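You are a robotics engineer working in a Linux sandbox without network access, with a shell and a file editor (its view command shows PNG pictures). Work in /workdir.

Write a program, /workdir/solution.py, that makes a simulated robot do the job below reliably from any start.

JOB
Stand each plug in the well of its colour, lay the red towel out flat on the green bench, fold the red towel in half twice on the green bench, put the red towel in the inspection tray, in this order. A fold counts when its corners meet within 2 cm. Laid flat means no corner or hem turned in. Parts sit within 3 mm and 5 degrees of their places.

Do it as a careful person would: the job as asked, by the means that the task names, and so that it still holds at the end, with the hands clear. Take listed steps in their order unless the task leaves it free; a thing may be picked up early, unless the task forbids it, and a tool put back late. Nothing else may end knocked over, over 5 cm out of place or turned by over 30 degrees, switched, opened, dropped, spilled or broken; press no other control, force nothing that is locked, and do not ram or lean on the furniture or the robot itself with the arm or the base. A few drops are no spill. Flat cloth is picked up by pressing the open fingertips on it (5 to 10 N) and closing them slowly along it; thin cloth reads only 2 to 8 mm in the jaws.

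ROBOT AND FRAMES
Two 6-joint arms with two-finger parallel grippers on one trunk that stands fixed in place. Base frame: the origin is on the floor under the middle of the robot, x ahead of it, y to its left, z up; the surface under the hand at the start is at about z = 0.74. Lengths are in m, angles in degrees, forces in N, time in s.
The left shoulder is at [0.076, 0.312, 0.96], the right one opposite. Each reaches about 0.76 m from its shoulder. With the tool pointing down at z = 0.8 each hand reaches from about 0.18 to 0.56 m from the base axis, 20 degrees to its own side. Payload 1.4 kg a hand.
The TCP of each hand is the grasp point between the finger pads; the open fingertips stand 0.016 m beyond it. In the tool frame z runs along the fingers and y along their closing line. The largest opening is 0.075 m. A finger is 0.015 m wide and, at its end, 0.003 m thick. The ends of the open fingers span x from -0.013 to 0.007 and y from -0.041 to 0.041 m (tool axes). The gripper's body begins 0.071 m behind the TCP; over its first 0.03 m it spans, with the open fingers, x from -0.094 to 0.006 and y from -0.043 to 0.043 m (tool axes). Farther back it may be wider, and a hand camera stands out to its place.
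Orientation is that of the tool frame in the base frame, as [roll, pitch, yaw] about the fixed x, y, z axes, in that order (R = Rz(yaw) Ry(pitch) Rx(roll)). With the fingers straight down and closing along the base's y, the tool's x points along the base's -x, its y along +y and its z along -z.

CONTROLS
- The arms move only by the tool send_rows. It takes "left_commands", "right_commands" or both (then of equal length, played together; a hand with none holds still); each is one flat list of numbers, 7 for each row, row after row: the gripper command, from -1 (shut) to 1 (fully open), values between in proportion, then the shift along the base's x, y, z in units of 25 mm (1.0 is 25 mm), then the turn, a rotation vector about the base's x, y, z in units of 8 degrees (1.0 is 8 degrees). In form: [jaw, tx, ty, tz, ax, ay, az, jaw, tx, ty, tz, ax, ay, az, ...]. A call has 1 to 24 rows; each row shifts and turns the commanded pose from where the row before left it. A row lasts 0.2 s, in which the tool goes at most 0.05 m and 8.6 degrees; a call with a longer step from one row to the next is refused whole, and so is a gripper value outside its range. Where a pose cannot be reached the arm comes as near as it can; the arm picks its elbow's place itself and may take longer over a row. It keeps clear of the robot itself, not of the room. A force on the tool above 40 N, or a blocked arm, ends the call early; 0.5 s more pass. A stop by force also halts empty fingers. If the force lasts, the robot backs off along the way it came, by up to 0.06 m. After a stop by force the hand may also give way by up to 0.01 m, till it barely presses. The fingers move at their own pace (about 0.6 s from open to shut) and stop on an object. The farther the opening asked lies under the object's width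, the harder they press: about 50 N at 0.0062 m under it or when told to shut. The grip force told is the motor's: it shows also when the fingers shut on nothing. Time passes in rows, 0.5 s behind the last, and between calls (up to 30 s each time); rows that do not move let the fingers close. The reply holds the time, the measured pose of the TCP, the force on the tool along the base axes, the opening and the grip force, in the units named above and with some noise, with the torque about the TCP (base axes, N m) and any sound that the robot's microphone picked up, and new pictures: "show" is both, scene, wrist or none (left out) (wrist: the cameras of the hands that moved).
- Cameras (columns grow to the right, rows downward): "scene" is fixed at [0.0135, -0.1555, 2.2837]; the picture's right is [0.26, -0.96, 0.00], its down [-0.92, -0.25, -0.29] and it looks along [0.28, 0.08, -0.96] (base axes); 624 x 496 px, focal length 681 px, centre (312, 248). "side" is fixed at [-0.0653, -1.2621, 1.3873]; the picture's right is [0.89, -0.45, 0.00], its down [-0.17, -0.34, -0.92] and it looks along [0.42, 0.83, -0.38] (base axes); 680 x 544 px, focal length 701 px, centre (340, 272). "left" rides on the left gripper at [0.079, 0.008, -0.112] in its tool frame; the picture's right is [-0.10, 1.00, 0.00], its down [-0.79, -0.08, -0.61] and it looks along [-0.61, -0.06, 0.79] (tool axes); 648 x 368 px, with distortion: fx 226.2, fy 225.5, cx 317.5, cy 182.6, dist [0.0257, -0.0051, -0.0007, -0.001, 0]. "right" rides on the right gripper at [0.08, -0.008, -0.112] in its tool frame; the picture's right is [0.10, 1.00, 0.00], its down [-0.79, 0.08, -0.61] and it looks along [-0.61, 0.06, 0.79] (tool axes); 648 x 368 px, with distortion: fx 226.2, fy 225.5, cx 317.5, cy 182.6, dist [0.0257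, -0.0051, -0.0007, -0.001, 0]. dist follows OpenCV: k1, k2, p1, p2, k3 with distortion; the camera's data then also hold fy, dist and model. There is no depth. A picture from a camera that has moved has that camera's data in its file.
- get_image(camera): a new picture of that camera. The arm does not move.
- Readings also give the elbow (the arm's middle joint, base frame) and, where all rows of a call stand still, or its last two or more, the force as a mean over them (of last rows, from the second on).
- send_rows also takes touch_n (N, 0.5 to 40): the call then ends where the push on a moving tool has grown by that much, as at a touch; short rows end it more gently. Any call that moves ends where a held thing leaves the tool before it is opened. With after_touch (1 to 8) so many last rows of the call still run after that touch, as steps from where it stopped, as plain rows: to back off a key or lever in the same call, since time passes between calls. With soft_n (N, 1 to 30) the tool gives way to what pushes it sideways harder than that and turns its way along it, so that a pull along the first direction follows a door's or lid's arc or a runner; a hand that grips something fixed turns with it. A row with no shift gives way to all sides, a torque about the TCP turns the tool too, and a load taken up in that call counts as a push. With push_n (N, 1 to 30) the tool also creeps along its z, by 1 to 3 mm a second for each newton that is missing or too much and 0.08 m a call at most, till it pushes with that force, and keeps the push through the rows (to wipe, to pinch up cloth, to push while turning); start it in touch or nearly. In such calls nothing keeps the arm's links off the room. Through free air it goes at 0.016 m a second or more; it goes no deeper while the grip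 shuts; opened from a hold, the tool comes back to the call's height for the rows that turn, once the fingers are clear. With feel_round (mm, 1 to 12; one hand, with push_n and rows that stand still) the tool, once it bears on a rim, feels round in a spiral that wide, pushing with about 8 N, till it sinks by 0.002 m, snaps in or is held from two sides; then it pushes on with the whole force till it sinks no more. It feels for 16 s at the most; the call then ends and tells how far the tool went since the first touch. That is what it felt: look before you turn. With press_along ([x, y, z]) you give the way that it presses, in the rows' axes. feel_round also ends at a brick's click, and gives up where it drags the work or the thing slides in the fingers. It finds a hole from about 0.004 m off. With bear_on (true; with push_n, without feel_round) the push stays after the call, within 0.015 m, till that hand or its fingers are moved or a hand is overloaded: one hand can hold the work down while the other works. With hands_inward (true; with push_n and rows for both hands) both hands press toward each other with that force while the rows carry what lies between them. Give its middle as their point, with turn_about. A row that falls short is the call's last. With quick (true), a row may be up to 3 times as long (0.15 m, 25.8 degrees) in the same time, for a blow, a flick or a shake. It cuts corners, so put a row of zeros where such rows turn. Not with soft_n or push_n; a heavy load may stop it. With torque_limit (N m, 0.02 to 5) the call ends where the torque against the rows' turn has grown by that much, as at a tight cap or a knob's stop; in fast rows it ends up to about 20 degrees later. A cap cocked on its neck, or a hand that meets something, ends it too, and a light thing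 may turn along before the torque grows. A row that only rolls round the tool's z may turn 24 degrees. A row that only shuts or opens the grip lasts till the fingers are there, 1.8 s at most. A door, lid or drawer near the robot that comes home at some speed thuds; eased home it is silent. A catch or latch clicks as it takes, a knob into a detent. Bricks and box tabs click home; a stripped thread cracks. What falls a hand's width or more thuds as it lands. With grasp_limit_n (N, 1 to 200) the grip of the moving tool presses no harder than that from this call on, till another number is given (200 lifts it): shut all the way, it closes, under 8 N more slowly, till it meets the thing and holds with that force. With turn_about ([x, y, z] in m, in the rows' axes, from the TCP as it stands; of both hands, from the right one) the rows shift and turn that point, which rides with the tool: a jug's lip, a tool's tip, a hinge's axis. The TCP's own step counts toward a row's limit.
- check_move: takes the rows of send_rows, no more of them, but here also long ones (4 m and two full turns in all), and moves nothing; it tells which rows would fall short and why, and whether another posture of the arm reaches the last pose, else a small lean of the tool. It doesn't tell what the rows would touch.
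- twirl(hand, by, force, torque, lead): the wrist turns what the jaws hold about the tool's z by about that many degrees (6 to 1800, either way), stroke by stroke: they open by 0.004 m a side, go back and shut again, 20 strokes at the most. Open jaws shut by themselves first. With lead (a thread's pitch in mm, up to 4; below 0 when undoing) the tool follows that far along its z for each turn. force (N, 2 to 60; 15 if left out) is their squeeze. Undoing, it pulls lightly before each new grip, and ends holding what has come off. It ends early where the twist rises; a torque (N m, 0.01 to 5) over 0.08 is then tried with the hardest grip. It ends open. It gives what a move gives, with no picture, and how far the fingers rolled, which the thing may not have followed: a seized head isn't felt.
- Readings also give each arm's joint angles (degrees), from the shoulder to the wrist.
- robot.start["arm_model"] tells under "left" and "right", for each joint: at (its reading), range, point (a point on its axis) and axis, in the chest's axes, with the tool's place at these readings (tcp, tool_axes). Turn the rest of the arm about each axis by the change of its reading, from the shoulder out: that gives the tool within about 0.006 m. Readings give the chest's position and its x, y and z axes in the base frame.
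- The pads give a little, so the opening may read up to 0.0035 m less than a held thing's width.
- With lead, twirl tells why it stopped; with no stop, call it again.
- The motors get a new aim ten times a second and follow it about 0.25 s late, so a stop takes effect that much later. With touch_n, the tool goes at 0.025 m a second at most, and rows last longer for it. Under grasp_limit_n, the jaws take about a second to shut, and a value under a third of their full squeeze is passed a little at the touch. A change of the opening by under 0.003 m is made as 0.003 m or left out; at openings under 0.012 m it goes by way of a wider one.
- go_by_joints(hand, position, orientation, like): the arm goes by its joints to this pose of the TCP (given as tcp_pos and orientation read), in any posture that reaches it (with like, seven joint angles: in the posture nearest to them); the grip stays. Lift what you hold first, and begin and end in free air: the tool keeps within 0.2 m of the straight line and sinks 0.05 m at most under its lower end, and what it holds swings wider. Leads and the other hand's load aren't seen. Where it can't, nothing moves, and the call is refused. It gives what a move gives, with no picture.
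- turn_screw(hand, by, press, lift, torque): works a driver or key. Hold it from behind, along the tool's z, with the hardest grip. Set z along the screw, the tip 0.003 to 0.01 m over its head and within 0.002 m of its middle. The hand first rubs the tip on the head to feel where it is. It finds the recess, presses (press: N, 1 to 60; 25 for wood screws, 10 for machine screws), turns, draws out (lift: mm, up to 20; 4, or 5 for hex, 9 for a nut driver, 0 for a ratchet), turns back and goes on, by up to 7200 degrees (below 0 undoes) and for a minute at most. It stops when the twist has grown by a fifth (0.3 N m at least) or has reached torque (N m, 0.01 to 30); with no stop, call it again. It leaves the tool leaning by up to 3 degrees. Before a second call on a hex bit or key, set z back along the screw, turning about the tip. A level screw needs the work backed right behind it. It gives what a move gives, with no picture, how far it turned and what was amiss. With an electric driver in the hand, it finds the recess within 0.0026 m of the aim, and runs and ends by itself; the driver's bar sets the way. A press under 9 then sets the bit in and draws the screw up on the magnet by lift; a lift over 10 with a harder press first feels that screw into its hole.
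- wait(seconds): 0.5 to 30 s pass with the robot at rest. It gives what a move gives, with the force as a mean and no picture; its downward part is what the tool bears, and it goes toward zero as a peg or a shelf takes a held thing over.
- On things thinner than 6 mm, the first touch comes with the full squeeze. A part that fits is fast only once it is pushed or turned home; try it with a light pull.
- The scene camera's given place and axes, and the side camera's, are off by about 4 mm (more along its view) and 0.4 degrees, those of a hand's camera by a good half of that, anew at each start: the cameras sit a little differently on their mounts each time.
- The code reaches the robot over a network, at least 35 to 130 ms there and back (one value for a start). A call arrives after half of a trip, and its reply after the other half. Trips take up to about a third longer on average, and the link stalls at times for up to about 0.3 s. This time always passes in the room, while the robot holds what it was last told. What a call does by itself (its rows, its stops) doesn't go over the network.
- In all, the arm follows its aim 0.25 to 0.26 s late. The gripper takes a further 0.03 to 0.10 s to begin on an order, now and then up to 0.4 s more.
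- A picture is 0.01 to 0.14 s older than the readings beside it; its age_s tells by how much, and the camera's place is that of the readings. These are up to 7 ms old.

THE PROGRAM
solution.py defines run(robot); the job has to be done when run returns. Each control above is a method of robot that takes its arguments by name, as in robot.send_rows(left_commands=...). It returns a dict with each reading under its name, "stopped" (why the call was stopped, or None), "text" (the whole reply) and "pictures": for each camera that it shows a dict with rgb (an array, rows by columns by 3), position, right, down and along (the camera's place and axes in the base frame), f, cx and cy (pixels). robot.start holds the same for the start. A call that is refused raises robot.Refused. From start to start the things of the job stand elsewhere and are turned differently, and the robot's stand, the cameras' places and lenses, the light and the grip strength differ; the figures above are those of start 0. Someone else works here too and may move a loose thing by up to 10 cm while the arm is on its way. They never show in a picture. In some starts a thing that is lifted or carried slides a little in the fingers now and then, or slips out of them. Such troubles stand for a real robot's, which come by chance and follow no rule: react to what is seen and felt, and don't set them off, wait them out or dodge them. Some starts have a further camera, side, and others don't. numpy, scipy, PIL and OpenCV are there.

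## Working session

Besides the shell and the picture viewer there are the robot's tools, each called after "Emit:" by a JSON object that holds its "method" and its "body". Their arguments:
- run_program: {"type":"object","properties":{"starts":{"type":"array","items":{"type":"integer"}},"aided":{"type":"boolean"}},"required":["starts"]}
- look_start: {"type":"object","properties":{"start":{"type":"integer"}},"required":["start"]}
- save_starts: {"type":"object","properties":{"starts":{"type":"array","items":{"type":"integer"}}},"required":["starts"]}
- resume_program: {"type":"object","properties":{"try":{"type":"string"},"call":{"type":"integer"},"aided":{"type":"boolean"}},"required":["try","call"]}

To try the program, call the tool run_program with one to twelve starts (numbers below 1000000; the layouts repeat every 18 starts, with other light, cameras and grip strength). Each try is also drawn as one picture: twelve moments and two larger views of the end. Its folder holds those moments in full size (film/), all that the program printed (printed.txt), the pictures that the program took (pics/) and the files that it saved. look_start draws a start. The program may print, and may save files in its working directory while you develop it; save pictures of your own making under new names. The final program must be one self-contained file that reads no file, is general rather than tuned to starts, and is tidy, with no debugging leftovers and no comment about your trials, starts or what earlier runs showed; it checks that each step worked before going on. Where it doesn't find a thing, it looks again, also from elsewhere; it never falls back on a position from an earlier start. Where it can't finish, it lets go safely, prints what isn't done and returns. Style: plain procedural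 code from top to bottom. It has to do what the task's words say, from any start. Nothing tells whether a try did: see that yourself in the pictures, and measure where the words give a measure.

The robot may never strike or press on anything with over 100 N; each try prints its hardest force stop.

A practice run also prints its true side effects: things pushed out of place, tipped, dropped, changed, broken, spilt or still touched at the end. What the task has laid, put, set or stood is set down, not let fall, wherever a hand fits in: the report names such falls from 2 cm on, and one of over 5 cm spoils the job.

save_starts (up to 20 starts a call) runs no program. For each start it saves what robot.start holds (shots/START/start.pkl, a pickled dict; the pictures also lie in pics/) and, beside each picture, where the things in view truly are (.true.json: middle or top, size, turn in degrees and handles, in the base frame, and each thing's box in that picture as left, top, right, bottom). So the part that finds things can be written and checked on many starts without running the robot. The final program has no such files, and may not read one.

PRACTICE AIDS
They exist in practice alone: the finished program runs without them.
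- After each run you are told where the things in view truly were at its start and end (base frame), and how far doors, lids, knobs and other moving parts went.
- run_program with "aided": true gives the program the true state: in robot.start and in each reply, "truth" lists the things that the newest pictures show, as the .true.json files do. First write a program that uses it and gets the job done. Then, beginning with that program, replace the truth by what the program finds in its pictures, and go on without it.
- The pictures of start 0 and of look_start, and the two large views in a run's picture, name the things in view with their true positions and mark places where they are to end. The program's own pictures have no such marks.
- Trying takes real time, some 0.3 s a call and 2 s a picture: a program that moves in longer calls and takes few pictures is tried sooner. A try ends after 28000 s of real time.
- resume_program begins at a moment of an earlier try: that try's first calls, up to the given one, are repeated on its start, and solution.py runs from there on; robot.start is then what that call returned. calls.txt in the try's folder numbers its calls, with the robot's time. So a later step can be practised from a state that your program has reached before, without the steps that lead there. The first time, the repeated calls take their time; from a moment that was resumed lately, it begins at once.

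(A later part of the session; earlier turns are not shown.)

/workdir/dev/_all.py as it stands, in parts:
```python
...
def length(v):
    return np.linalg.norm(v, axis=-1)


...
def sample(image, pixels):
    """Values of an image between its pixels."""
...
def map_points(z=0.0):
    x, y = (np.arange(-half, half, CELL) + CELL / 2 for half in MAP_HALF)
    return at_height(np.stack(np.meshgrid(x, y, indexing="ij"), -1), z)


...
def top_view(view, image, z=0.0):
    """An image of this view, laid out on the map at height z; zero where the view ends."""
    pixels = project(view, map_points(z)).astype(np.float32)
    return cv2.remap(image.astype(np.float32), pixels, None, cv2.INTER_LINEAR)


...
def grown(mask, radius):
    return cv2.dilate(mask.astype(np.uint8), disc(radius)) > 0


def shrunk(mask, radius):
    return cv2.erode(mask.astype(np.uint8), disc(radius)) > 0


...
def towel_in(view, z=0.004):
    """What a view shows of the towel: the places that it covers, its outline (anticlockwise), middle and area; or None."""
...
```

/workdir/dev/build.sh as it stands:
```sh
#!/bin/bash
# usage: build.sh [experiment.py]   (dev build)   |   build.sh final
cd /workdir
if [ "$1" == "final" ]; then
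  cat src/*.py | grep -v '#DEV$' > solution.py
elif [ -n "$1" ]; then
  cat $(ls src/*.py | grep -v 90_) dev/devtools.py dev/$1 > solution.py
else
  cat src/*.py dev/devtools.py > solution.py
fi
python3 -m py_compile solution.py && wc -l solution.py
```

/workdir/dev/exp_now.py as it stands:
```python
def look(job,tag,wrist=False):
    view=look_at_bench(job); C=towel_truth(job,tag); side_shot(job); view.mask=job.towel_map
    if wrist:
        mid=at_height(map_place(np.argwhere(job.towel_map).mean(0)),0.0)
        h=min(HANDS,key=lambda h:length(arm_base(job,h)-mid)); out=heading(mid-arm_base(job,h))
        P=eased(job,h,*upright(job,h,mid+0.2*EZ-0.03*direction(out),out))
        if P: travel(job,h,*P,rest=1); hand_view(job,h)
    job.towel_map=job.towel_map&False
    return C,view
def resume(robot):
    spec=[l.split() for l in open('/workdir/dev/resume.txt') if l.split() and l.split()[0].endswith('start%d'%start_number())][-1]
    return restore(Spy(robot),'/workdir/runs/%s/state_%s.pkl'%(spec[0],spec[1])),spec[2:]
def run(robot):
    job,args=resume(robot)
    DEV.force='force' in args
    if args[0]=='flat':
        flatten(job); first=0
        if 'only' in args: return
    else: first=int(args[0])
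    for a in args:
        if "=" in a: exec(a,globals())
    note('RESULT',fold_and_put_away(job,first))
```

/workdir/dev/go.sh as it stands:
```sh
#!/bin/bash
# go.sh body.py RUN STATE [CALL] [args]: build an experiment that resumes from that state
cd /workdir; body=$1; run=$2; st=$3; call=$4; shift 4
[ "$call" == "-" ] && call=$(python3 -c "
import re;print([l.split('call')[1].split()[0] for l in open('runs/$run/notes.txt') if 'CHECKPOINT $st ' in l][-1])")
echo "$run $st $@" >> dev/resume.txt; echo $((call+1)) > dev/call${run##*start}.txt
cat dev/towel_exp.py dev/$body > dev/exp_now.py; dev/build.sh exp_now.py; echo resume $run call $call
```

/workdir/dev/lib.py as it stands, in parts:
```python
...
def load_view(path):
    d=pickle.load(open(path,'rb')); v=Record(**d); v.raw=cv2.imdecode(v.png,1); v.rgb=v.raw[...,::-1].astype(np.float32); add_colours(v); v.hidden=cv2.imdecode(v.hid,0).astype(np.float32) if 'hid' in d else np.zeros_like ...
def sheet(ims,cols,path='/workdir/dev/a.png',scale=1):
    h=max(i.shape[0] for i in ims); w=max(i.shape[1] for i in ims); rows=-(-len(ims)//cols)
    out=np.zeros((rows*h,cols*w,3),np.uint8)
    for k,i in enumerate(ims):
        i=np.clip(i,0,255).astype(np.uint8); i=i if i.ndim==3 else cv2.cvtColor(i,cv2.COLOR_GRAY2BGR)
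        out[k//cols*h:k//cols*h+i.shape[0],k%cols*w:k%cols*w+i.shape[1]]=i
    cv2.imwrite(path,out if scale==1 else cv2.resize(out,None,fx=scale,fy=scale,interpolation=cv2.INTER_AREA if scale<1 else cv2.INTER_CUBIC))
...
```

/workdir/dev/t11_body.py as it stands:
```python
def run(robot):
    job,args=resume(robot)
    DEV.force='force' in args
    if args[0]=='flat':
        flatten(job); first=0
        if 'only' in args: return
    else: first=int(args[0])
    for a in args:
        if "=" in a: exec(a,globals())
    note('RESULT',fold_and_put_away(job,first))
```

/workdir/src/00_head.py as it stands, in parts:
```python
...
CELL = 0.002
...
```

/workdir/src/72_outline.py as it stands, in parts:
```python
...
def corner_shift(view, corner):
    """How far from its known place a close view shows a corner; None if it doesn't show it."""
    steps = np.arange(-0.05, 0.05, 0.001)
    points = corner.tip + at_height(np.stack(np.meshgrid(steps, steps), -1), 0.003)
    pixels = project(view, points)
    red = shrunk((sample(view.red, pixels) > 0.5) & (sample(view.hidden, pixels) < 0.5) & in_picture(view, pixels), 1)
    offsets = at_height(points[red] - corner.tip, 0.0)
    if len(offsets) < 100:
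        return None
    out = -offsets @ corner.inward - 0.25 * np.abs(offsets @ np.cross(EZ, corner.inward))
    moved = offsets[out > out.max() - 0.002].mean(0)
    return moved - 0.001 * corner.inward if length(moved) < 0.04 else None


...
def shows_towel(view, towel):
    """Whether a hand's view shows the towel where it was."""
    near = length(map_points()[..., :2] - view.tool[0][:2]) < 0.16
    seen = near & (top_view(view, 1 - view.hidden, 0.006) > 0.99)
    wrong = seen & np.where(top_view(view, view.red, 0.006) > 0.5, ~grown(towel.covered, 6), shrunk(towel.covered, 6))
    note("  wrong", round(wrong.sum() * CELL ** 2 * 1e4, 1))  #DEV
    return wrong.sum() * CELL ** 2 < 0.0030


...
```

```bash
cd /workdir; cut -c1-220 runs/056_start5/notes.txt | head -60; cat runs/056_start5/printed.txt | tail -20 | cut -c1-200; cat dev/last.sh dev/tl.sh dev/two.sh
```

```text
[422] TOWEL look [ 0.004  0.093  0.006  0.005  0.101  0.001 -0.35   0.109  0.001 -0.347  0.102  0.001] open 0.5 top 0.015 gaps [  9. 354. 351. 355. 352.   8.]
[423] CHECKPOINT f2 call 423 clock 692.9
[423] SHAPE 1 0.493 [172.047 172.156 354.057 355.76 ] 7.9167
[423] FOLD 1 (np.float64(9.73453161235184), [(array([-0.161,  0.251,  0.   ]), -92, 30), (array([-0.166,  0.117,  0.   ]), 88, 38)])
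[426] view left agree 46 surprise 0.1 [ 0.064 -0.05   0.128] [ 0.027 -0.047  0.033]
[426]   wrong 27.7
[429] view right agree 51 surprise 0.4 [-0.04  -0.071 -0.195] [-0.15  -0.059  0.016]
[429]   wrong 62.2
[435] TOWEL look [ 0.004  0.093  0.006  0.005  0.101  0.001 -0.35   0.109  0.001 -0.347  0.102  0.001] open 0.5 top 0.015 gaps [  9. 354. 351. 355. 352.   8.]
[436] CHECKPOINT f2 call 436 clock 714.1
[436] SHAPE 1 0.493 [172.031 172.171 353.953 355.681] 7.9217
[436] FOLD 1 (np.float64(9.727405918457949), [(array([-0.161,  0.251,  0.   ]), -92, 30), (array([-0.166,  0.117,  0.   ]), 88, 38)])
[439] view left agree 43 surprise 0.5 [ 0.2   -0.095  0.189] [ 0.129 -0.04   0.111]
[439]   wrong 26.8
[442] view right agree 51 surprise 1.0 [ 0.036 -0.224 -0.306] [-0.232 -0.012 -0.046]
[442]   wrong 67.2
[448] TOWEL look [ 0.004  0.093  0.006  0.005  0.101  0.001 -0.35   0.109  0.001 -0.347  0.102  0.001] open 0.5 top 0.015 gaps [  9. 354. 351. 355. 352.   8.]
[449] CHECKPOINT f2 call 449 clock 733.3
[449] SHAPE 1 0.493 [172.112 172.181 354.088 355.491] 8.0906
[449] FOLD 1 (np.float64(9.707428823142852), [(array([-0.161,  0.251,  0.   ]), -92, 30), (array([-0.166,  0.117,  0.   ]), 88, 38)])
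[452] view left agree 46 surprise 0.5 [ 0.226 -0.055  0.243] [ 0.053 -0.072  0.139]
[452]   wrong 26.9
[455] view right agree 52 surprise 0.4 [-0.159 -0.054 -0.241] [-0.142  0.014  0.049]
[455]   wrong 68.0
[458] RESULT False
#!/bin/bash
# notes of the newest runs (n back), without view lines
cd /workdir; for r in $(ls runs | tail -${1:-1}); do echo == $r; grep -v "\] view\|  tip \|STOP.*changed by as much" runs/$r/notes.txt | cut -c1-${2:-200}; done
#!/bin/bash
# compact towel log of runs matching a prefix
cd /workdir; for r in $(ls runs | grep "^$1"); do echo -n "$r: "; python3 - runs/$r/notes.txt <<'P'
import sys,re
L=open(sys.argv[1]).read().split('\n'); k=[i for i,l in enumerate(L) if 'CHECKPOINT plugs' in l]; L=L[k[0] if k else 0:]
o=[]
for l in L:
    if 'CHECKPOINT' in l: o.append('<%s@%s>'%(l.split()[2],l.split()[4]))
    elif ' TOWEL ' in l and ('look' in l or ' end ' in l or 'laid' in l): o.append(l.split()[2][:4]+'='+re.search(r'open (\S+)',l).group(1))
    elif 'pinched' in l: o.append('p%s%.1f'%(l.split()[2][0],1000*float(re.search(r' w (\S+)',l).group(1))))
    elif 'taut' in l: o.append('taut%.3f'%float(l.split()[3]))
    elif 'DRAG' in l: o.append('DRAG')
    elif 'BY HEM' in l: o.append('HEM')
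    elif 'SLIPPED' in l or 'STOP' in l and 'changed by as much' not in l or 'moved None' in l: o.append(l[l.index(']')+1:][:40])
print(' '.join(o))
P
done
#!/bin/bash
# two.sh N cams size first: one row of crops for each of the last N runs
cd /workdir; for k in $(seq $1 -1 1); do python3 dev/tw.py $k $2 12 $3 $4 >/dev/null; cp dev/a.png /tmp/row$k.png; done
python3 -c "
import cv2,numpy as np
R=[cv2.imread('/tmp/row%d.png'%k) for k in range($1,0,-1)]; w=max(r.shape[1] for r in R)
cv2.imwrite('dev/a.png',np.vstack([np.pad(r,((0,0),(0,w-r.shape[1]),(0,0))) for r in R]))"
```

```bash
cd /workdir; cat src/30_views.py; ls runs/056_start5/v | head -20
```

```text
# ---------------------------------------------------------------- pictures and the fixed things in them

def raw_view(picture):
    rgb = np.asarray(picture["rgb"], np.float32)
    return Record(rgb=rgb, place=np.array(picture["position"], float),
                  axes=np.stack([picture["right"], picture["down"], picture["along"]], 1).astype(float),
                  focal=np.array([picture["f"], picture.get("fy", picture["f"])]),
                  centre=np.array([picture["cx"], picture["cy"]]),
                  dist=np.array(picture.get("dist", np.zeros(5)), float))


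def add_colours(view):
    """Take the colour cast out by the greys in the picture, and add maps of the colours that matter."""
    some = view.rgb[::4, ::4].reshape(-1, 3)
    some = some[(some.min(1) > 25) & (some.max(1) < 245)]
    shares = some / some.mean(1, keepdims=True)
    cast = np.ones(3)
    for width in (0.14, 0.09, 0.06):
        grey = length(shares - cast) < width
        cast = np.median(shares[grey], 0) if grey.sum() > 50 else cast
    view.rgb = (view.rgb / cast).astype(np.float32)
    view.soft = cv2.GaussianBlur(view.rgb, (0, 0), 0.7)
    red, green, blue = np.moveaxis(view.soft, -1, 0)
    view.light = (red + green + blue) / 3
    total = 3 * view.light + 30
    view.bench = np.clip(np.minimum(green - red, 1.6 * (green - blue)) / total / 0.09, -0.3, 1.2)
    view.wood = np.clip(np.minimum(red - blue, 1.6 * (green - blue)) / total / 0.13, -0.3, 1.2)
    view.red = (red - green - np.abs(green - blue)) / total / 0.25
    view.shades = handle_shades(view)
    return view


def rectangle_edges(half, count):
    """Points on the sides of a rectangle about the origin, and the way inward at each."""
    points, inward = [], []
    for axis, sign in itertools.product((0, 1), (-1, 1)):
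        n = max(4, int(count * half[1 - axis] / half.sum() / 2))
        side = np.zeros((n, 3))
        side[:, axis] = sign * half[axis]
        side[:, 1 - axis] = np.linspace(-0.94, 0.94, n) * half[1 - axis]
        points.append(side)
        inward.append(np.tile(-sign * np.eye(3)[axis], (n, 1)))
    return np.vstack(points), np.vstack(inward)


def bench_edges():
    points, inward = rectangle_edges(BENCH_HALF, 260)
    return Record(points=points - BENCH_BEVEL * EZ, inward=inward, colour="bench")


def in_rack(rack, points):
    """From the frame of the wooden rack of wells (its middle and heading) to the bench frame."""
    return np.asarray(points, float) @ rotation(EZ * rack[2]).T + [rack[0], rack[1], 0.0]


def well_place(rack, colour):
    return in_rack(rack, WELLS_MIDDLE + (2.5 - COLOURS.index(colour)) * WELL_PITCH * EY)


def tray_height(job, points, margin=0.0):
    """How high the tray stands at these places, with its rim and its rack made wider by a margin."""
    local = ((at_height(points, 0.0) - at_height(job.rack, 0.0)) @ rotation(EZ * job.rack[2]))[..., :2]
    from_floor = np.abs(local - [TRAY_AHEAD, 0]).max(-1)
    high = (from_floor < TRAY_HALF + 0.008 + margin) | np.all(np.abs(local) < RACK_HALF + 0.008 + margin, -1)
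    return np.where(from_floor < TRAY_HALF - margin, TRAY_FLOOR, high * RACK_TOP)


def rack_edges(rack):
    points, inward = rectangle_edges(RACK_HALF, 90)
    return Record(points=in_rack(rack, points + RACK_TOP * EZ), inward=inward @ rotation(EZ * rack[2]).T, colour="wood")


def well_edges(rack, colours):
    ring = np.array([direction(angle) for angle in np.arange(16) * np.pi / 8])
    points = [well_place(rack, c) + ring * (FOOT_RADIUS[c] + 0.0003) + (RACK_TOP - 0.0015) * EZ for c in colours]
    return Record(points=np.reshape(points, (-1, 3)), inward=np.tile(ring, (len(colours), 1)), colour="well")


def edge_pixels(view, edges):
    """Which of the edge points are in view, their pixels, and the way inward in the picture."""
    pixels = project(view, edges.points)
    seen = in_picture(view, pixels, 3) & (unit(edges.points - view.place) @ view.axes[:, 2] > 0.45)
    along = project(view, edges.points + 0.001 * np.cross(edges.inward, EZ)) - pixels
    across = unit(along[:, ::-1] * [-1, 1])
    across *= np.sign(np.sum(across * (project(view, edges.points + 0.001 * edges.inward) - pixels), 1))[:, None]
    return np.flatnonzero(seen), pixels[seen], across[seen]


def find_edges(view, edges, span):
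    """Search across each edge, span pixels either way. Returns the indices, pixels and normals of the finds."""
    index, pixels, across = edge_pixels(view, edges)
    if len(index) == 0:
        return index, pixels, across
    steps = np.arange(-span - 2, span + 2.1, 0.5)
    lines = pixels[:, None] + steps[None, :, None] * across[:, None]
    if edges.colour == "well":
        light = sample(view.light, lines)
        rise = (light[:, 8:] - light[:, :-8]) / (light[:, 8:] + 10) * (sample(view.wood, lines)[:, 8:] > 0.5) * 1.5
    else:
        colour = sample(getattr(view, edges.colour), lines)
        rise = colour[:, 8:] - np.maximum(colour[:, :-8], 0)
    usable = in_picture(view, lines) & (sample(view.hidden, lines) < 0.5)
    rise = rise * (usable[:, 8:] & usable[:, :-8])
    best = np.argmax(rise - 0.1 * np.abs(steps[4:-4]) / max(span, 4), 1)
    rows = np.arange(len(best))
    found = rise[rows, best] > 0.4
    near = best[:, None] + np.arange(9)
    slope = length(np.gradient(sample(view.soft, lines), axis=1))[rows[:, None], near]
    weight = np.maximum(slope - 0.5 * slope.max(1, keepdims=True), 0) + 1e-9
    offset = (weight * steps[near]).sum(1) / weight.sum(1)
    return index[found], (pixels + offset[:, None] * across)[found], across[found]


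def fit_edges(view_of, edges_of, doubt, spans, start=None):
    """Fit parameters (expected to be zero within the covariance doubt) so that model edges meet those in a picture.
    Returns them, their new covariance, and how many points agree."""
    values = np.zeros(len(doubt)) if start is None else start
    whiten = np.linalg.cholesky(np.linalg.inv(doubt)).T
    for span in spans:
        finds = [find_edges(view_of(values), edges, span) if span < 6 or edges.colour != "well" else None
                 for edges in edges_of(values)]
        scale = max(0.6, span / 7)

        def misses(trial):
            view = view_of(trial)
            return np.concatenate([np.sum((project(view, edges.points[find[0]]) - find[1]) * find[2], 1)
                                   for edges, find in zip(edges_of(trial), finds) if find is not None])

        for _ in range(5):
            miss = misses(values)
            slopes = np.stack([(misses(values + 1e-5 * step) - miss) / 1e-5 for step in np.eye(len(values))], 1)
            weight = 1 / (1 + (miss / scale) ** 2) / (2 * scale)
            system = np.vstack([slopes * weight[:, None], whiten])
            values = values - np.linalg.lstsq(system, np.r_[miss * weight, whiten @ values], rcond=None)[0]
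    return values, np.linalg.inv(system.T @ system), int(np.sum(np.abs(misses(values)) < 1.0))


def find_bench(job):
    """Set the bench frame from the scene camera, and correct that camera by the bench's known shape."""
    view = add_colours(raw_view(job.robot.get_image(camera="scene")["pictures"]["scene"]))
    view.hidden = np.zeros_like(view.light)
    parts = blobs(grown(shrunk(view.bench > 0.5, 1), 1))
    if not parts:
        return False
    green = sum(part for part in parts if part.sum() > 0.02 * parts[0].sum()) > 0
    middle, short, long, yaw = bounding_rectangle(on_plane(view, np.argwhere(green)[:, ::-1], BENCH_Z))
    if max(abs(short - 2 * BENCH_HALF[0]), abs(long - 2 * BENCH_HALF[1])) > 0.08:
        return False
    yaw += np.pi * (direction(yaw)[:2] @ middle < 0)

    def from_bench(change):
        origin, frame = at_height(middle + change[:2], BENCH_Z), rotation(EZ * (yaw + change[2]))
        moved = nudged(view, change[3:])
        moved.place, moved.axes = (moved.place - origin) @ frame, frame.T @ moved.axes
        return moved

    doubt = np.diag(np.array([0.03, 0.03, 0.05, 0.004, 0.004, 0.012, 0.006, 0.006, 0.006]) ** 2)
    change, _, agreeing = fit_edges(from_bench, lambda _: [bench_edges()], doubt, (16, 8, 4, 2.5))
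    job.origin, job.frame = at_height(middle + change[:2], BENCH_Z), rotation(EZ * (yaw + change[2]))
    job.scene = from_bench(change)
    return agreeing > 90


def scene_view(job, reply=None):
    picture = (reply or job.robot.get_image(camera="scene"))["pictures"]["scene"]
    view = add_colours(raw_view(picture))
    view.place, view.axes = job.scene.place, job.scene.axes
    view.hidden = (arm_mask(job, view, "left") | arm_mask(job, view, "right") | stand_mask(job, view)).astype(np.float32)
    dev_view(job, "scene", view, picture)  #DEV
    return view


def rack_likeness(view, rack):
    """How well the view shows wood on the rack, neither wood nor bench in the tray, and bench round the two."""
    def mean(image, points):
        pixels = project(view, in_rack(rack, points))
        seen = sample(view.hidden, pixels) < 0.5
        return np.sum(np.clip(sample(image, pixels), 0, 1) * seen) / max(seen.sum(), 1)

    grid = np.stack(np.meshgrid(*[np.linspace(-0.9, 0.9, 12)] * 2), -1).reshape(-1, 2)
    ring = rectangle_edges(np.array([0.19, 0.145]), 60)[0] + (TRAY_AHEAD - RACK_HALF[0]) * EX
    return (mean(view.wood, at_height(grid * RACK_HALF, RACK_TOP)) + mean(view.bench, ring)
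            - mean(np.maximum(view.wood, view.bench), at_height(grid * TRAY_HALF + [TRAY_AHEAD, 0], TRAY_FLOOR)))


def find_rack(view):
    """Middle and heading of the wooden rack of wells, which lies across the near end of the tray; or None.
    A part of it may be hidden."""
    wood = top_view(view, view.wood, RACK_TOP) > 0.55
    wood &= np.all(np.abs(map_points()[..., :2]) < BENCH_HALF, -1)
    guesses = []
    for part in blobs(shrunk(grown(wood, 2), 2))[:4]:
        middle, *sides, yaw = bounding_rectangle(map_place(np.argwhere(part)))
        for quarter, flush in itertools.product(range(4), itertools.product((-1, 0, 1), repeat=2)):
            spare, turn = RACK_HALF - np.roll(sides, quarter) / 2, yaw + quarter * np.pi / 2
            if spare.min() > -0.012 and part.sum() * CELL ** 2 > 0.004:
                guesses.append(np.r_[middle + rotation(EZ * turn)[:2, :2] @ (flush * spare), turn])
    if not guesses:
        return None
    guess = max(guesses, key=lambda rack: rack_likeness(view, rack))
    change, _, agreeing = fit_edges(lambda _: view, lambda change: [rack_edges(guess + change)],
                                    np.diag([0.01, 0.01, 0.08]) ** 2, (5, 3, 2))
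    return guess + change if agreeing > 28 and rack_likeness(view, guess + change) > 0.65 else None
001_scene.pkl
002_left.pkl
003_right.pkl
004_scene.pkl
005_left.pkl
006_right.pkl
007_scene.pkl
008_left.pkl
009_right.pkl
```

```bash
cd /workdir; cat src/40_motion.py; cat > dev/t46.py <<'E'
import pickle,cv2,numpy as np,sys
R=[]
for n in ('002_left','003_right'):
    d=pickle.load(open('/workdir/runs/056_start5/v/%s.pkl'%n,'rb'))
    im=cv2.imdecode(d['png'],1); h=cv2.imdecode(d['hid'],0)
    c,_=cv2.findContours(h,cv2.RETR_LIST,cv2.CHAIN_APPROX_NONE); cv2.drawContours(im,c,-1,(0,255,255),1)
    R.append(im)
cv2.imwrite('/workdir/dev/a.png',np.hstack(R))
E
python3 dev/t46.py
```

```text
# ---------------------------------------------------------------- moving

def finger_corners(opening, side):
    """Corners of a hull round one finger, in the tool frame."""
    levels = ((TIP, -0.010, 0.003), (-0.064, -0.094, 0.027))
    return np.array([[x, side * (opening / 2 + y), z] for z, back, thick in levels
                     for x in (back, 0.006) for y in (0.0, thick)])


def arm_balls(job, hand, q, opening=FULL_OPEN):
    """Middles and radii of balls that cover the hand and the arm, in the bench frame."""
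    place, axes, (shoulder, elbow, wrist, cuff) = chain(hand, q)
    half = opening / 2
    tool = np.array([[-0.002, side * (half + 0.002), 0.008, 0.009] for side in (-1, 1)]
                    + [[-0.018, side * (half + 0.006), -0.022, 0.022] for side in (-1, 1)]
                    + [[x, side * (half + 0.010), -0.056, 0.020] for side in (-1, 1) for x in (-0.008, -0.044, -0.078)]
                    + [[-0.044, 0, -0.085, 0.056], [-0.044, 0, -0.140, 0.036], [0.030, 0, -0.125, 0.020],
                       [0.085, 0, -0.117, 0.028]])
    motor = cuff + 0.055 * unit(np.cross(cuff - wrist, np.cross(EZ, direction(q[0]))))
    links = [motor, cuff, (cuff + wrist) / 2, *np.linspace(wrist, elbow, 6), *np.linspace(elbow, shoulder, 5)[1:]]
    middles = np.vstack([place + tool[:, :3] @ axes.T, links])
    return (middles - job.origin) @ job.frame, np.r_[tool[:, 3], 0.04, 0.045, 0.06, [0.045] * 5, 0.06, [0.045] * 4]


def arm_mask(job, view, hand):
    """The pixels of a view that an arm may cover."""
    mask = np.zeros(view.light.shape, np.uint8)
    for middle, radius in zip(*arm_balls(job, hand, read_joints(job, hand), job.reply[hand + "_grip_width"])):
        depth = (middle - view.place) @ view.axes[:, 2]
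        if depth > 0.4 * length(middle - view.place):
            size = view.focal[0] * (1.15 * radius + 0.015) * length(middle - view.place) / depth ** 2
            cv2.circle(mask, tuple(np.round(project(view, middle)).astype(int).tolist()), int(size), 1, -1)
    return mask > 0


def stand_mask(job, view):
    """The pixels of a view that the slab under the arms covers."""
    return shape_mask(view, (np.array(list(itertools.product(*np.transpose(SLAB)))) - job.origin) @ job.frame)


def box_distance(points, low, high):
    return length(np.maximum(np.maximum(low - points, points - high), 0))


def leaflet_distance(job, points):
    if job.leaflet is None:
        return np.ones(np.shape(points)[:-1])
    local = (points - job.leaflet.foot) @ job.leaflet.axes
    return box_distance(local, [0, -job.leaflet.half, -0.2], [0.3, job.leaflet.half, 0.315])


def fixed_distance(job, points):
    """Distance of points from the robot's own stand, from the leaflet and from the row of plugs once it is complete."""
    in_base = points @ job.frame.T + job.origin
    distances = [box_distance(in_base, *SLAB), box_distance(in_base, *POST), leaflet_distance(job, points)]
    if len(job.seated) == len(COLOURS):
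        distances.append(box_distance((points - in_rack(job.rack, WELLS_MIDDLE)) @ rotation(EZ * job.rack[2]), *PLUG_ROW))
    return np.min(distances, 0)


def arm_gap(balls, others):
    return (length(balls[0][:, None] - others[0]) - balls[1][:, None] - others[1]).min()


def room(job, hand, q, opening=FULL_OPEN, other=None):
    """Least gap between this arm and the stand, the leaflet and the other arm."""
    middles, radii = arm_balls(job, hand, q, opening)
    gap = (fixed_distance(job, middles) - radii)[:-2].min()
    return gap if other is None else min(gap, arm_gap((middles, radii), other))


def other_hand(hand):
    return HANDS[1 - HANDS.index(hand)]


def is_holding(job, hand):
    return job.arms[hand].least_width > 0


def other_balls(job, hand):
    return arm_balls(job, other_hand(hand), read_joints(job, other_hand(hand)))


def send(job, rows, **options):
    """Play rows (by hand) in calls of 24 at most, until one is stopped."""
    count = len(next(iter(rows.values())))
    show = options.pop("show", None)
    for first in range(0, count, 24):
        commands = {hand + "_commands": np.ravel(steps[first:first + 24]).tolist() for hand, steps in rows.items()}
        last = {"show": show} if show and first + 24 >= count else {}
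        job.reply = job.robot.send_rows(**commands, **options, **last)
        for hand in HANDS:
            if job.reply[hand + "_grip_width"] < job.arms[hand].least_width:
                job.arms[hand].least_width = -1.0
                raise Slipped("it slipped out of the %s hand" % hand)
        if job.reply["stopped"]:
            return False
    return True


def jaw(job, hand):
    return float(np.clip(2 * job.arms[hand].opening / FULL_OPEN - 1, -1, 1))


def follow(job, paths, speed=0.15, rest=0, **options):
    """Lead hands through poses of the motors (base frame) in straight lines, in step with each other."""
    rows = {hand: [] for hand in paths}
    here = {hand: read_pose(job.reply, hand) for hand in paths}
    for goals in zip(*paths.values()):
        goals = dict(zip(paths, goals))
        steps = {hand: np.r_[(goals[hand][0] - here[hand][0]) / 0.025,
                             np.degrees(rotation_vector(goals[hand][1] @ here[hand][1].T)) / 8] for hand in paths}
        count = max(1, *(int(np.ceil(max(length(step[:3]) / (8 * speed), length(step[3:]) / min(1.0, 8 * speed))))
                         for step in steps.values()))
        for hand in paths:
            rows[hand] += [[jaw(job, hand), *steps[hand] / count]] * count
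        here = goals
    for hand in paths:
        rows[hand] += [[jaw(job, hand), 0, 0, 0, 0, 0, 0]] * rest
    return send(job, rows, **options)


def move(job, paths, **options):
    """Lead hands through true poses (bench frame) in straight lines."""
    return follow(job, {hand: [chain(hand, motor_joints(job, hand, np.asarray(place, float), axes))[:2]
                               for place, axes in path] for hand, path in paths.items()}, **options)


def shift(job, hand, by, **options):
    place, axes = read_pose(job.reply, hand)
    return follow(job, {hand: [(place + job.frame @ by, axes)]}, **options)


def set_jaws(job, hands, opening, rows=1, **options):
    """Open or shut the jaws of one hand or of several, over so many rows."""
    steps = {}
    for hand in [hands] if isinstance(hands, str) else hands:
        before = 2 * job.reply[hand + "_grip_width"] / FULL_OPEN - 1
        job.arms[hand].opening, job.arms[hand].least_width = opening, -1.0
        steps[hand] = [[value, 0, 0, 0, 0, 0, 0] for value in np.linspace(min(before, 1), jaw(job, hand), rows + 1)[1:]]
    return send(job, steps, **options)


def joint_path(job, hand, goal, height):
    """Joint angles from here to the goal with the fingertips at least so high, clear of everything; or None."""
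    here, other = read_joints(job, hand), other_balls(job, hand)
    opening = job.reply[hand + "_grip_width"]

    def raised(q, by):
        place, axes, _ = chain(hand, q)
        return joints_for(hand, place + by * EZ, axes)

    def tip_height(q):
        return chain(hand, q)[0][2] - TIP - job.origin[2]

    wanted = min(0.015, room(job, hand, here, opening, other) - 0.003, room(job, hand, goal, opening, other) - 0.003)
    lowest = min(height, tip_height(here), tip_height(goal)) - 0.01
    folded = lambda q: np.r_[q[0], FOLDED[1:5], q[5]]
    for stops in ([], [raised((here + goal) / 2, 0.05)], [raised(here, 0.06), raised(goal, 0.06)],
                  [raised(here, 0.14), raised(goal, 0.14)], [folded((here + goal) / 2)], [folded(here), folded(goal)]):
        stops = [here, *stops, goal]
        path = []
        for a, b in zip(stops, stops[1:]):
            turn = np.degrees(max(np.abs(b - a).max(), length(rotation_vector(chain(hand, b)[1] @ chain(hand, a)[1].T))))
            path += list(np.linspace(a, b, 2 + int(max(turn / 7.5, length(chain(hand, b)[0] - chain(hand, a)[0]) / 0.036)))[1:])
        if all(slack(q) > min(0, slack(here)) and tip_height(q) > lowest and room(job, hand, q, opening, other) > wanted
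               for q in path):
            return path
    return None


def swing(job, hand, goal, height=0.10, beside=False, **options):
    """Go through free air to these joint angles. The other arm makes way, unless this one is to work beside it."""
    path = joint_path(job, hand, goal, height)
    tight = path is None or min(arm_gap(arm_balls(job, hand, q), other_balls(job, hand)) for q in path) < 0.05
    if tight and not beside and not is_holding(job, other_hand(hand)):
        park(job, other_hand(hand), away=True)
        path = joint_path(job, hand, goal, height)
    if path is None:
        raise Trouble("the %s arm has no clear way" % hand)
    return follow(job, {hand: [chain(hand, q)[:2] for q in path]}, **{"speed": 0.22, **options})


def travel(job, hand, place, axes, height=0.10, beside=False, **options):
    """Go to a pose by way of free air: up, across and down."""
    here, held = pose(job, hand)
    if here[2] - TIP < height - 0.01:
        move(job, {hand: [(at_height(here, height + TIP), held)]})
    if place[2] - TIP >= height - 0.01:
        return swing(job, hand, motor_joints(job, hand, place, axes), height, beside, **options)
    swing(job, hand, motor_joints(job, hand, at_height(place, height + TIP), axes), height, beside)
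    return move(job, {hand: [(place, axes)]}, **options)


FOLDED = np.radians([0, -28, 118, 82, 0, 0])


def covered_share(job, hand, q, points):
    """The share of these points that the arm would hide from the scene camera."""
    middles, radii = arm_balls(job, hand, q)
    sights = unit(points - job.scene.place)
    off = length(np.cross(sights[:, None], middles - job.scene.place))
    return np.mean(np.any(off < 1.15 * radii + 0.02, 1))


def park(job, hand, keep_in_view=None, away=False):
    """Fold the arm out of the way of the other one, or out of the scene camera's sight of some points."""
    here = read_joints(job, hand)
    if keep_in_view is not None and covered_share(job, hand, here, keep_in_view) == 0:
        return
    outward = 1 if hand == "left" else -1
    choices = [np.r_[np.radians(turn) * outward, FOLDED[1:]] for turn in ([75] if away else range(-60, 136, 15))]
    cost = lambda q: abs(q[0] - here[0]) + (0 if away else 300 * covered_share(job, hand, q, keep_in_view))
    place, axes = pose(job, hand)
    if place[2] < 0.10:
        move(job, {hand: [(at_height(place, 0.11), axes)]})
    for q in sorted(choices, key=cost):
        if np.abs(q - here).max() < 0.05:
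            return
        path = joint_path(job, hand, q, 0.10)
        if path is not None:
            follow(job, {hand: [chain(hand, step)[:2] for step in path]}, speed=0.22)
            return
```

View /workdir/dev/a.png

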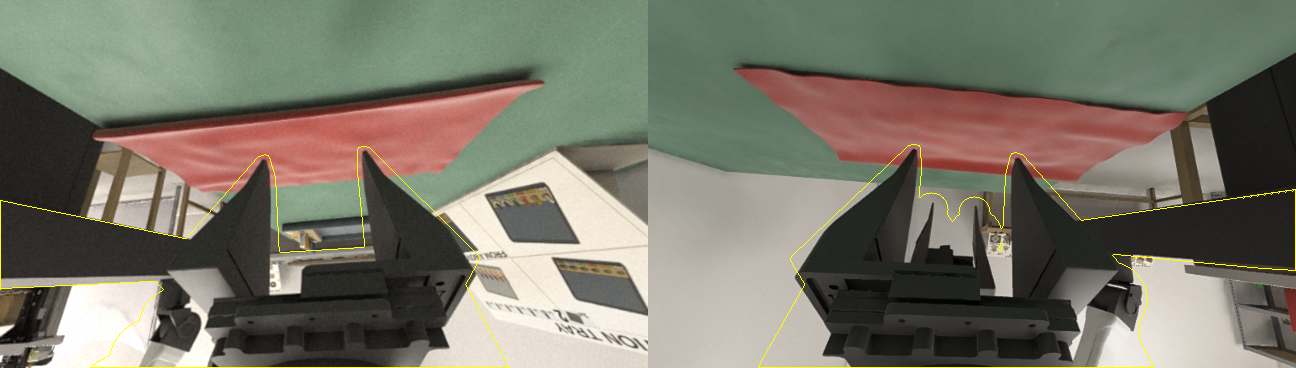

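```bash
cd /workdir; cat dev/lib.py | head -40; sed -n '/^def hand_view/,/^def drift/p' src/50_calibrate.py; sed -n '/^def drift/,/^def /p' src/50_calibrate.py;  sed -n '/^def top_view/,/^def /p' src/10_geometry.py
```

```text
import glob, os
_src=''.join(open(f).read() for f in sorted(glob.glob('/workdir/src/*.py')))+open('/workdir/dev/devtools.py').read()
open('/workdir/dev/_all.py','w').write(_src)
from _all import *
import _all, json
np.set_printoptions(suppress=True,linewidth=200,precision=3)
def load_view(path):
    d=pickle.load(open(path,'rb')); v=Record(**d); v.raw=cv2.imdecode(v.png,1); v.rgb=v.raw[...,::-1].astype(np.float32); add_colours(v); v.hidden=cv2.imdecode(v.hid,0).astype(np.float32) if 'hid' in d else np.zeros_like(v.light); v.job=Record(rack=d.get('rack'),leaflet=d.get('leaflet') and Record(**d['leaflet']),frame=v.frame,origin=v.origin); return v
def sheet(ims,cols,path='/workdir/dev/a.png',scale=1):
    h=max(i.shape[0] for i in ims); w=max(i.shape[1] for i in ims); rows=-(-len(ims)//cols)
    out=np.zeros((rows*h,cols*w,3),np.uint8)
    for k,i in enumerate(ims):
        i=np.clip(i,0,255).astype(np.uint8); i=i if i.ndim==3 else cv2.cvtColor(i,cv2.COLOR_GRAY2BGR)
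        out[k//cols*h:k//cols*h+i.shape[0],k%cols*w:k%cols*w+i.shape[1]]=i
    cv2.imwrite(path,out if scale==1 else cv2.resize(out,None,fx=scale,fy=scale,interpolation=cv2.INTER_AREA if scale<1 else cv2.INTER_CUBIC))
def dots(im,uv,col=(255,0,255),r=1):
    for u in np.reshape(uv,(-1,2)):
        if np.all(np.abs(u)<5000): cv2.circle(im,(int(round(u[0])),int(round(u[1]))),r,col,-1)
class FakeRobot:
    def __init__(s,pics): s.pics=pics
    def get_image(s,camera): return {'pictures':s.pics}
def hand_view(job, hand, reply=None):
    """A picture from a hand's camera. The edges of the bench and the rack in it fix where that camera truly is,
    and improve the estimate of the arm's errors. view.tool is the true pose of the tool."""
    job.reply = reply or with_picture(job, hand)
    picture = job.reply["pictures"][hand]
    arm, q = job.arms[hand], read_joints(job, hand)
    view = add_colours(raw_view(picture))
    view.place, view.axes = camera_pose(job, hand, q, arm.errors)
    place, axes = true_pose(job, hand, q)
    view.gripper = gripper_mask(view, place, axes, job.reply[hand + "_grip_width"])
    view.hidden = (grown(view.gripper, 4) | arm_mask(job, view, other_hand(hand)) | stand_mask(job, view)).astype(np.float32)
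    edge_sets = [bench_edges()]
    if job.rack is not None:
        edge_sets += [rack_edges(job.rack)] + [well_edges(job.rack, [c]) for c in COLOURS if c not in job.seated]
    slopes = camera_slopes(job, hand, q)
    doubt = slopes @ arm.doubt @ slopes.T + np.diag([0.0012] * 3 + [0.004] * 3) ** 2
    unsure = np.trace(doubt[3:, 3:]) > 0.025 ** 2
    start = rough_turn(view, edge_sets[:2], place) if unsure else None
    change, left, view.agreeing = fit_edges(lambda change: nudged(view, change), lambda _: edge_sets, doubt,
                                            (12, 7, 4, 2.5) if unsure else (7, 4, 2.5), start)
    surprise = change @ np.linalg.solve(doubt, change)
    note("view", hand, "agree", view.agreeing, "surprise", round(surprise, 1), change[:3] * 1000, np.degrees(change[3:]))  #DEV
    if view.agreeing >= 15 and surprise < 40:
        gain = arm.doubt @ slopes.T @ np.linalg.inv(doubt)
        arm.errors = arm.errors + gain @ change
        arm.doubt = arm.doubt - gain @ (doubt - left) @ gain.T
        view = nudged(view, change)
    else:
        view.agreeing = 0
    axes = view.axes @ (rotation(arm.errors[15:18]) @ arm.mount_axes).T
    view.tool = view.place - axes @ (arm.mount_place + arm.errors[12:15]), axes
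    dev_view(job, hand, view, picture)  #DEV
    return view


def finger_tip(view, pixel):
    """The end of the dark finger near this pixel, or None if the background hides it."""
    offsets = np.stack(np.meshgrid(np.arange(-10, 10.1, 0.25), np.arange(-10, 16.1, 0.25)), -1)
    patch = sample(view.light, pixel + offsets)
    dark, bright = np.percentile(patch[-24:], 15), np.median(patch[:12])
    if bright < 1.6 * dark or patch[:12].min() < (dark + bright) / 2:
        return None
    finger = blobs(patch < (dark + bright) / 2)[0]
    top = np.argmax(finger.sum(1) >= 8)
    if not 8 < top < 72 or finger[top + 12].sum() > 36:
        return None
    return pixel + offsets[top:top + 6][finger[top:top + 6]].mean(0)


def fit_mount(job, hand, view):
    """Improve the estimate of the camera's mount by where it sees the fingertips. Returns how many it saw."""
    arm, seen = job.arms[hand], 0
    for side in (-1, 1):
        tip = np.array([0.0052, side * (job.reply[hand + "_grip_width"] / 2 + 0.002), TIP])

        def expected(errors):
            mounted = {"place": arm.mount_place + errors[12:15], "axes": rotation(errors[15:18]) @ arm.mount_axes}
            return project(Record(**{**vars(view), **mounted}), tip)

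        pixel = expected(arm.errors)
        found = finger_tip(view, pixel)
        if found is not None:
            slopes = np.stack([expected(arm.errors + 1e-4 * step) - pixel for step in np.eye(len(arm.errors))], 1) / 1e-4
            doubt = slopes @ arm.doubt @ slopes.T + 0.5 ** 2 * np.eye(2)
            note("  tip", hand, side, found - pixel)  #DEV
            if (found - pixel) @ np.linalg.solve(doubt, found - pixel) < 20:
                gain = arm.doubt @ slopes.T @ np.linalg.inv(doubt)
                arm.errors, arm.doubt = arm.errors + gain @ (found - pixel), arm.doubt - gain @ slopes @ arm.doubt
                seen += 1
    return seen


def fit_arm(job, hand, replies):
    """Fit an arm's errors to some pictures. The first fit can go astray, so each picture in turn is tried as the first.
    Returns how many pictures agree."""
    arm, fits = job.arms[hand], []
    usual = arm.errors, arm.doubt
    for first in range(len(replies)):
        (arm.errors, arm.doubt), agreeing = usual, []
        for reply in replies[first:] + replies[:first]:
            view = hand_view(job, hand, reply)
            fit_mount(job, hand, view)
            agreeing.append(view.agreeing)
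        fits.append(Record(total=sum(agreeing), good=np.sum(np.array(agreeing) > 35), errors=arm.errors, doubt=arm.doubt))
        note("calibrated", hand, agreeing, np.degrees(arm.errors[:9]), arm.errors[9:15] * 1000)  #DEV
        if fits[-1].good >= max(3, 0.7 * len(replies)):
            break
    best = max(fits, key=lambda fit: fit.total)
    arm.errors, arm.doubt, job.reply = best.errors, best.doubt, replies[-1]
    return best.good


def calibrate(job, hand):
    """Look at the bench from poses all over the arm's range, to learn its errors and its camera's mount."""
    base, replies = arm_base(job, hand), []
    for x, y, turn in ((-0.22, 0.15, 0), (-0.25, 0.36, 40), (-0.10, 0.36, -30), (-0.12, 0.0, 35), (-0.25, -0.10, -40),
                       (-0.22, -0.32, 10), (-0.10, -0.32, -35), (-0.30, 0.10, 70)):
        out, distance = heading([x, y] - base[:2]), length([x, y] - base[:2])
        place = at_height(base + direction(out) * np.clip(distance, 0.27, 0.52), 0.17)
        axes = tool_axes(out / 2 + np.radians(turn), np.radians(np.interp(distance, [0.3, 0.52], [5, 35])), out)
        q = motor_joints(job, hand, place, axes)
        if distance < 0.75 and slack(q) > 3 and room(job, hand, q) > 0.025:
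            swing(job, hand, q, rest=1)
            replies.append(with_picture(job, hand))
    if not replies or fit_arm(job, hand, replies) < 2:
        raise Trouble("the %s hand's camera could not be matched to the bench" % hand)


def find_leaflet(view):
    """The leaning leaflet at the back of the bench: the middle of its foot, its axes and half its width; or None."""
    points = map_points()
    taken = (top_view(view, view.bench) < 0.5) & (top_view(view, view.red) < 0.5) & (top_view(view, view.light) > 0)
    pale = top_view(view, view.light) > 1.15 * np.median(view.light[view.bench > 0.6])
    paper = taken & pale & np.all(np.abs(points[..., :2]) < BENCH_HALF - 0.01, -1) & (points[..., 0] > -0.08)
    parts = [part for part in blobs(grown(shrunk(grown(paper, 2), 5), 3)) if part.sum() * CELL ** 2 > 0.02]
    if not parts:
        return None
    columns = np.flatnonzero(parts[0].any(0))
    front = map_place(np.stack([parts[0].argmax(0)[columns], columns], 1))
    best = max(((np.abs(front @ direction(yaw)[:2] - offset) < 0.004).sum(), yaw, offset)
               for yaw in np.radians(np.arange(-30, 30.1, 1)) for offset in np.sort(front @ direction(yaw)[:2])[:40:8])
    _, yaw, offset = best
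    across = front[np.abs(front @ direction(yaw)[:2] - offset) < 0.006] @ direction(yaw + np.pi / 2)[:2]
    foot = offset * direction(yaw) + (across.min() + across.max()) / 2 * direction(yaw + np.pi / 2)
    return Record(foot=foot, axes=rotation(EZ * yaw) @ rotation(EY * np.radians(27)),
                  half=max(0.215, np.ptp(across) / 2))


def survey(job):
    """Find the bench, the tray and the leaflet, and calibrate both arms against them."""
    for attempt in range(4):
        if find_bench(job):
            break
        for hand in HANDS:
            park(job, hand, away=True)
    else:
        raise Trouble("the bench was not found")
    everywhere = map_points()[::25, ::25].reshape(-1, 3)
    everywhere = everywhere[np.all(np.abs(everywhere[:, :2]) < BENCH_HALF, 1)]
    for attempt in range(4):
        for hand in HANDS:
            park(job, hand, everywhere if attempt % 2 == 0 else None, away=attempt % 2 == 1)
        view = scene_view(job)
        job.rack, job.leaflet = find_rack(view), find_leaflet(view)
        if job.rack is not None:
            break
    else:
        raise Trouble("the tray was not found")
    note("rack", job.rack, "leaflet", job.leaflet and (job.leaflet.foot, job.leaflet.half))  #DEV
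    return view


def new_job(robot):
    return Record(robot=robot, reply=robot.start, origin=BENCH_Z * EZ, frame=np.eye(3), scene=None, rack=None,
                  leaflet=None, plugs={}, seated=set(), confirmed=set(), tries=dict.fromkeys(COLOURS, 0), towel_map=None,
                  arms={hand: new_arm(robot.start, hand) for hand in HANDS})
def top_view(view, image, z=0.0):
    """An image of this view, laid out on the map at height z; zero where the view ends."""
    pixels = project(view, map_points(z)).astype(np.float32)
    return cv2.remap(image.astype(np.float32), pixels, None, cv2.INTER_LINEAR)


def blobs(mask):
```

```bash
cd /workdir/dev; cat > t46.py <<'E'
from lib import *
V=[load_view('/workdir/runs/056_start5/v/%s.pkl'%n) for n in ('001_scene','002_left','003_right')]
towel=towel_in(V[0]); ims=[]
for view in V[1:]:
    near = length(map_points()[..., :2] - view.tool[0][:2]) < 0.16
    seen = near & (top_view(view, 1 - view.hidden, 0.006) > 0.99)
    red=top_view(view, view.red, 0.006) > 0.5
    wrong = seen & np.where(red, ~grown(towel.covered, 6), shrunk(towel.covered, 6))
    im=np.dstack([top_view(view,view.raw[...,k],0.006) for k in range(3)]); im[wrong]=(255,255,0)
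    c,_=cv2.findContours(towel.covered.astype(np.uint8),cv2.RETR_LIST,cv2.CHAIN_APPROX_NONE); cv2.drawContours(im,c,-1,(0,255,255),1)
    ims.append(im[:300,250:500]); ims.append(np.clip(view.red,0,1)[::1,150:550]*255)
sheet(ims,4)
E
python3 t46.py
```

```text
(no output)
```

View /workdir/dev/a.png

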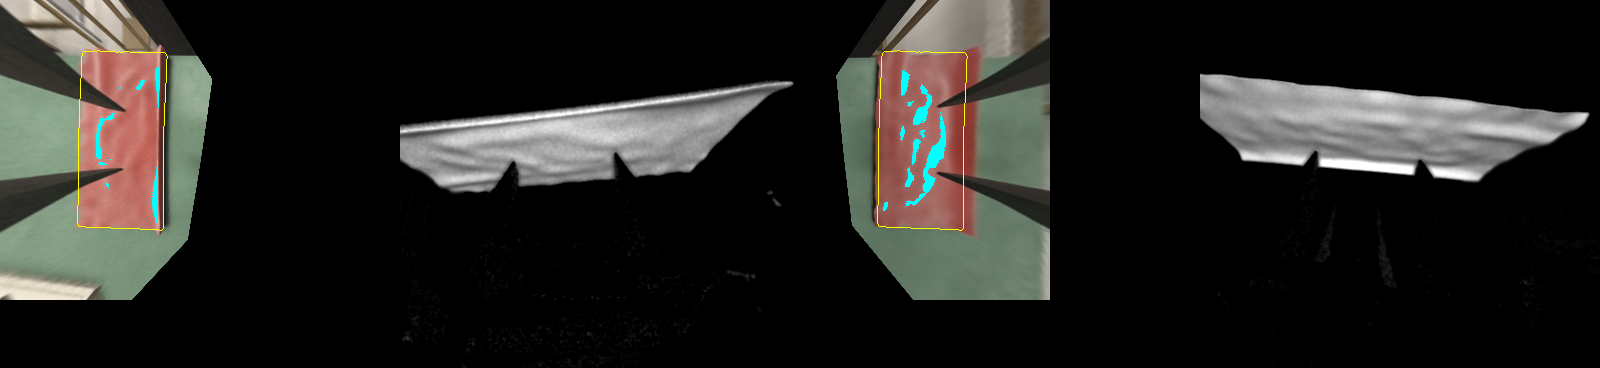

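```bash
cd /workdir; python3 - <<'E'
p='src/72_outline.py'; s=open(p).read()
s=s.replace('''    wrong = seen & np.where(top_view(view, view.red, 0.006) > 0.5, ~grown(towel.covered, 6), shrunk(towel.covered, 6))
''','''    wrong = seen & ((top_view(view, view.red, 0.010) > 0.3) & ~grown(towel.covered, 8)
                    | (top_view(view, view.bench) > 0.5) & shrunk(towel.covered, 6))
''').replace("return wrong.sum() * CELL ** 2 < 0.0030","return wrong.sum() * CELL ** 2 < 0.0015")
s=s.replace("red = shrunk((sample(view.red, pixels) > 0.5) & (sample(view.hidden","red = shrunk((sample(view.red, pixels) > 0.35) & (sample(view.hidden")
open(p,'w').write(s)
E
cd dev; cat > t46.py <<'E'
from lib import *
import glob
for run in sorted(glob.glob('/workdir/runs/0[345]*')):
    towel=None; out=[]
    for f in sorted(glob.glob(run+'/v/*.pkl'))[:8]:
        v=load_view(f)
        if 'scene' in f: towel=towel_in(v)
        elif towel:
            near = length(map_points()[..., :2] - v.tool[0][:2]) < 0.16
            seen = near & (top_view(v, 1 - v.hidden, 0.006) > 0.99)
            a=seen & (top_view(v, v.red, 0.010) > 0.3) & ~grown(towel.covered, 8); b=seen&(top_view(v, v.bench) > 0.5) & shrunk(towel.covered, 6)
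            out.append('%.0f/%.0f'%(a.sum()*0.04,b.sum()*0.04))
    print(run[-10:],*out)
E
python3 t46.py | cut -c1-120; cd ..; dev/go.sh t11_body.py 039_start5 f2 420 2 force
```

```text
030_start5 0/0 0/0
031_start5 0/0 0/0
032_start5
033_start5
034_start5
035_start5
036_start5
037_start5
038_start5 0/0 0/0
039_start5 0/0 0/0 0/0 0/0
040_start5 0/0 0/0
041_start5 0/0 0/0
042_start5 0/0 0/0
043_start5 0/0 0/0
044_start5 0/0 0/0
045_start5 0/0 0/0
046_start5 0/0 0/0
047_start5 0/0 0/0
048_start5
049_start5 0/0
050_start5 0/0 0/0 0/0
051_start5 0/0 0/0 0/0
052_start5 0/0 0/0
053_start5 0/0 0/0 0/0 0/0
054_start5 0/0 0/0 0/0 0/0
055_start5 0/0 0/0
056_start5 0/0 0/0 0/0 0/0 0/0
2420 solution.py
resume 039_start5 call 420
```

Emit:
{"method": "resume_program", "body": {"try": "039_start5", "call": 420, "aided": true}}

```text
start 5: the program crashed; ended at 765 s after 33 calls; force stops 0; side effects: kt towel is still touched; picture: runs/057_start5/film.png
truly, at the start (base frame, m): white setting plug middle [0.359, 0.187, 0.768], turned -33.0 degrees; yellow setting plug middle [0.316, 0.2, 0.768], turned -112.0 degrees; orange setting plug middle [0.542, 0.149, 0.768], turned 27.0 degrees; green setting plug middle [0.463, 0.13, 0.768], turned -95.0 degrees; blue setting plug middle [0.477, 0.247, 0.768], turned -91.0 degrees; black setting plug middle [0.356, 0.131, 0.768], turned -125.0 degrees; red towel middle [0.462, -0.087, 0.76], its own corners [[0.484, -0.096, 0.741], [0.523, -0.2, 0.755], [0.392, -0.033, 0.741], [0.467, 0.024, 0.741]], 21% lying open; green bench top [0.598, -0.18, 0.74], turned -90.0 degrees; inspection tray top [0.497, -0.47, 0.744], turned -90.0 degrees; inspection tray middle [0.458, -0.47, 0.752], turned -90.0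 degrees
truly, at the end (base frame, m): white setting plug middle [0.344, -0.368, 0.776], turned -136.0 degrees; yellow setting plug middle [0.344, -0.408, 0.776], turned -105.0 degrees; orange setting plug middle [0.344, -0.448, 0.776], turned -92.0 degrees; green setting plug middle [0.344, -0.488, 0.776], turned 58.0 degrees; blue setting plug middle [0.344, -0.528, 0.776], turned 134.0 degrees; black setting plug middle [0.344, -0.568, 0.776], turned -46.0 degrees; red towel middle [0.554, 0.055, 0.829], its own corners [[0.568, 0.023, 0.741], [0.583, 0.059, 0.741], [0.479, 0.038, 0.741], [0.474, 0.031, 0.741]], 13% lying open; green bench top [0.598, -0.18, 0.74], turned -90.0 degrees; inspection tray top [0.497, -0.47, 0.744], turned -90.0 degrees; inspection leaflet middle [0.795, -0.274, 0.873], turned -98.0 degrees
Traceback (most recent call last):
  File "solution.py", line 2420, in run
    note('RESULT',fold_and_put_away(job,first))
                  ~~~~~~~~~~~~~~~~~^^^^^^^^^^^
  File "solution.py", line 2313, in fold_and_put_away
    done = step(towel)
  File "solution.py", line 2304, in <lambda>
    (1, lambda towel: fold(job, towel, 1)),
                      ~~~~^^^^^^^^^^^^^^^
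  File "solution.py", line 2286, in fold
    carry(job, plan)
    ~~~~~^^^^^^^^^^^
  File "solution.py", line 2217, in carry
    if lead(job, {hand: keys[hand][part] for hand in hands}, speed=0.08, rest=rest) or part.start:
       ~~~~^^^^^^^^^^^^^^^^^^^^^^^^^^^^^^^^^^^^^^^^^^^^^^^^^^^^^^^^^^^^^^^^^^^^^^^^
  File "solution.py", line 1684, in lead
    raise Trouble("the towel cannot be led that way")
<run_path>.Trouble: the towel cannot be led that way
```

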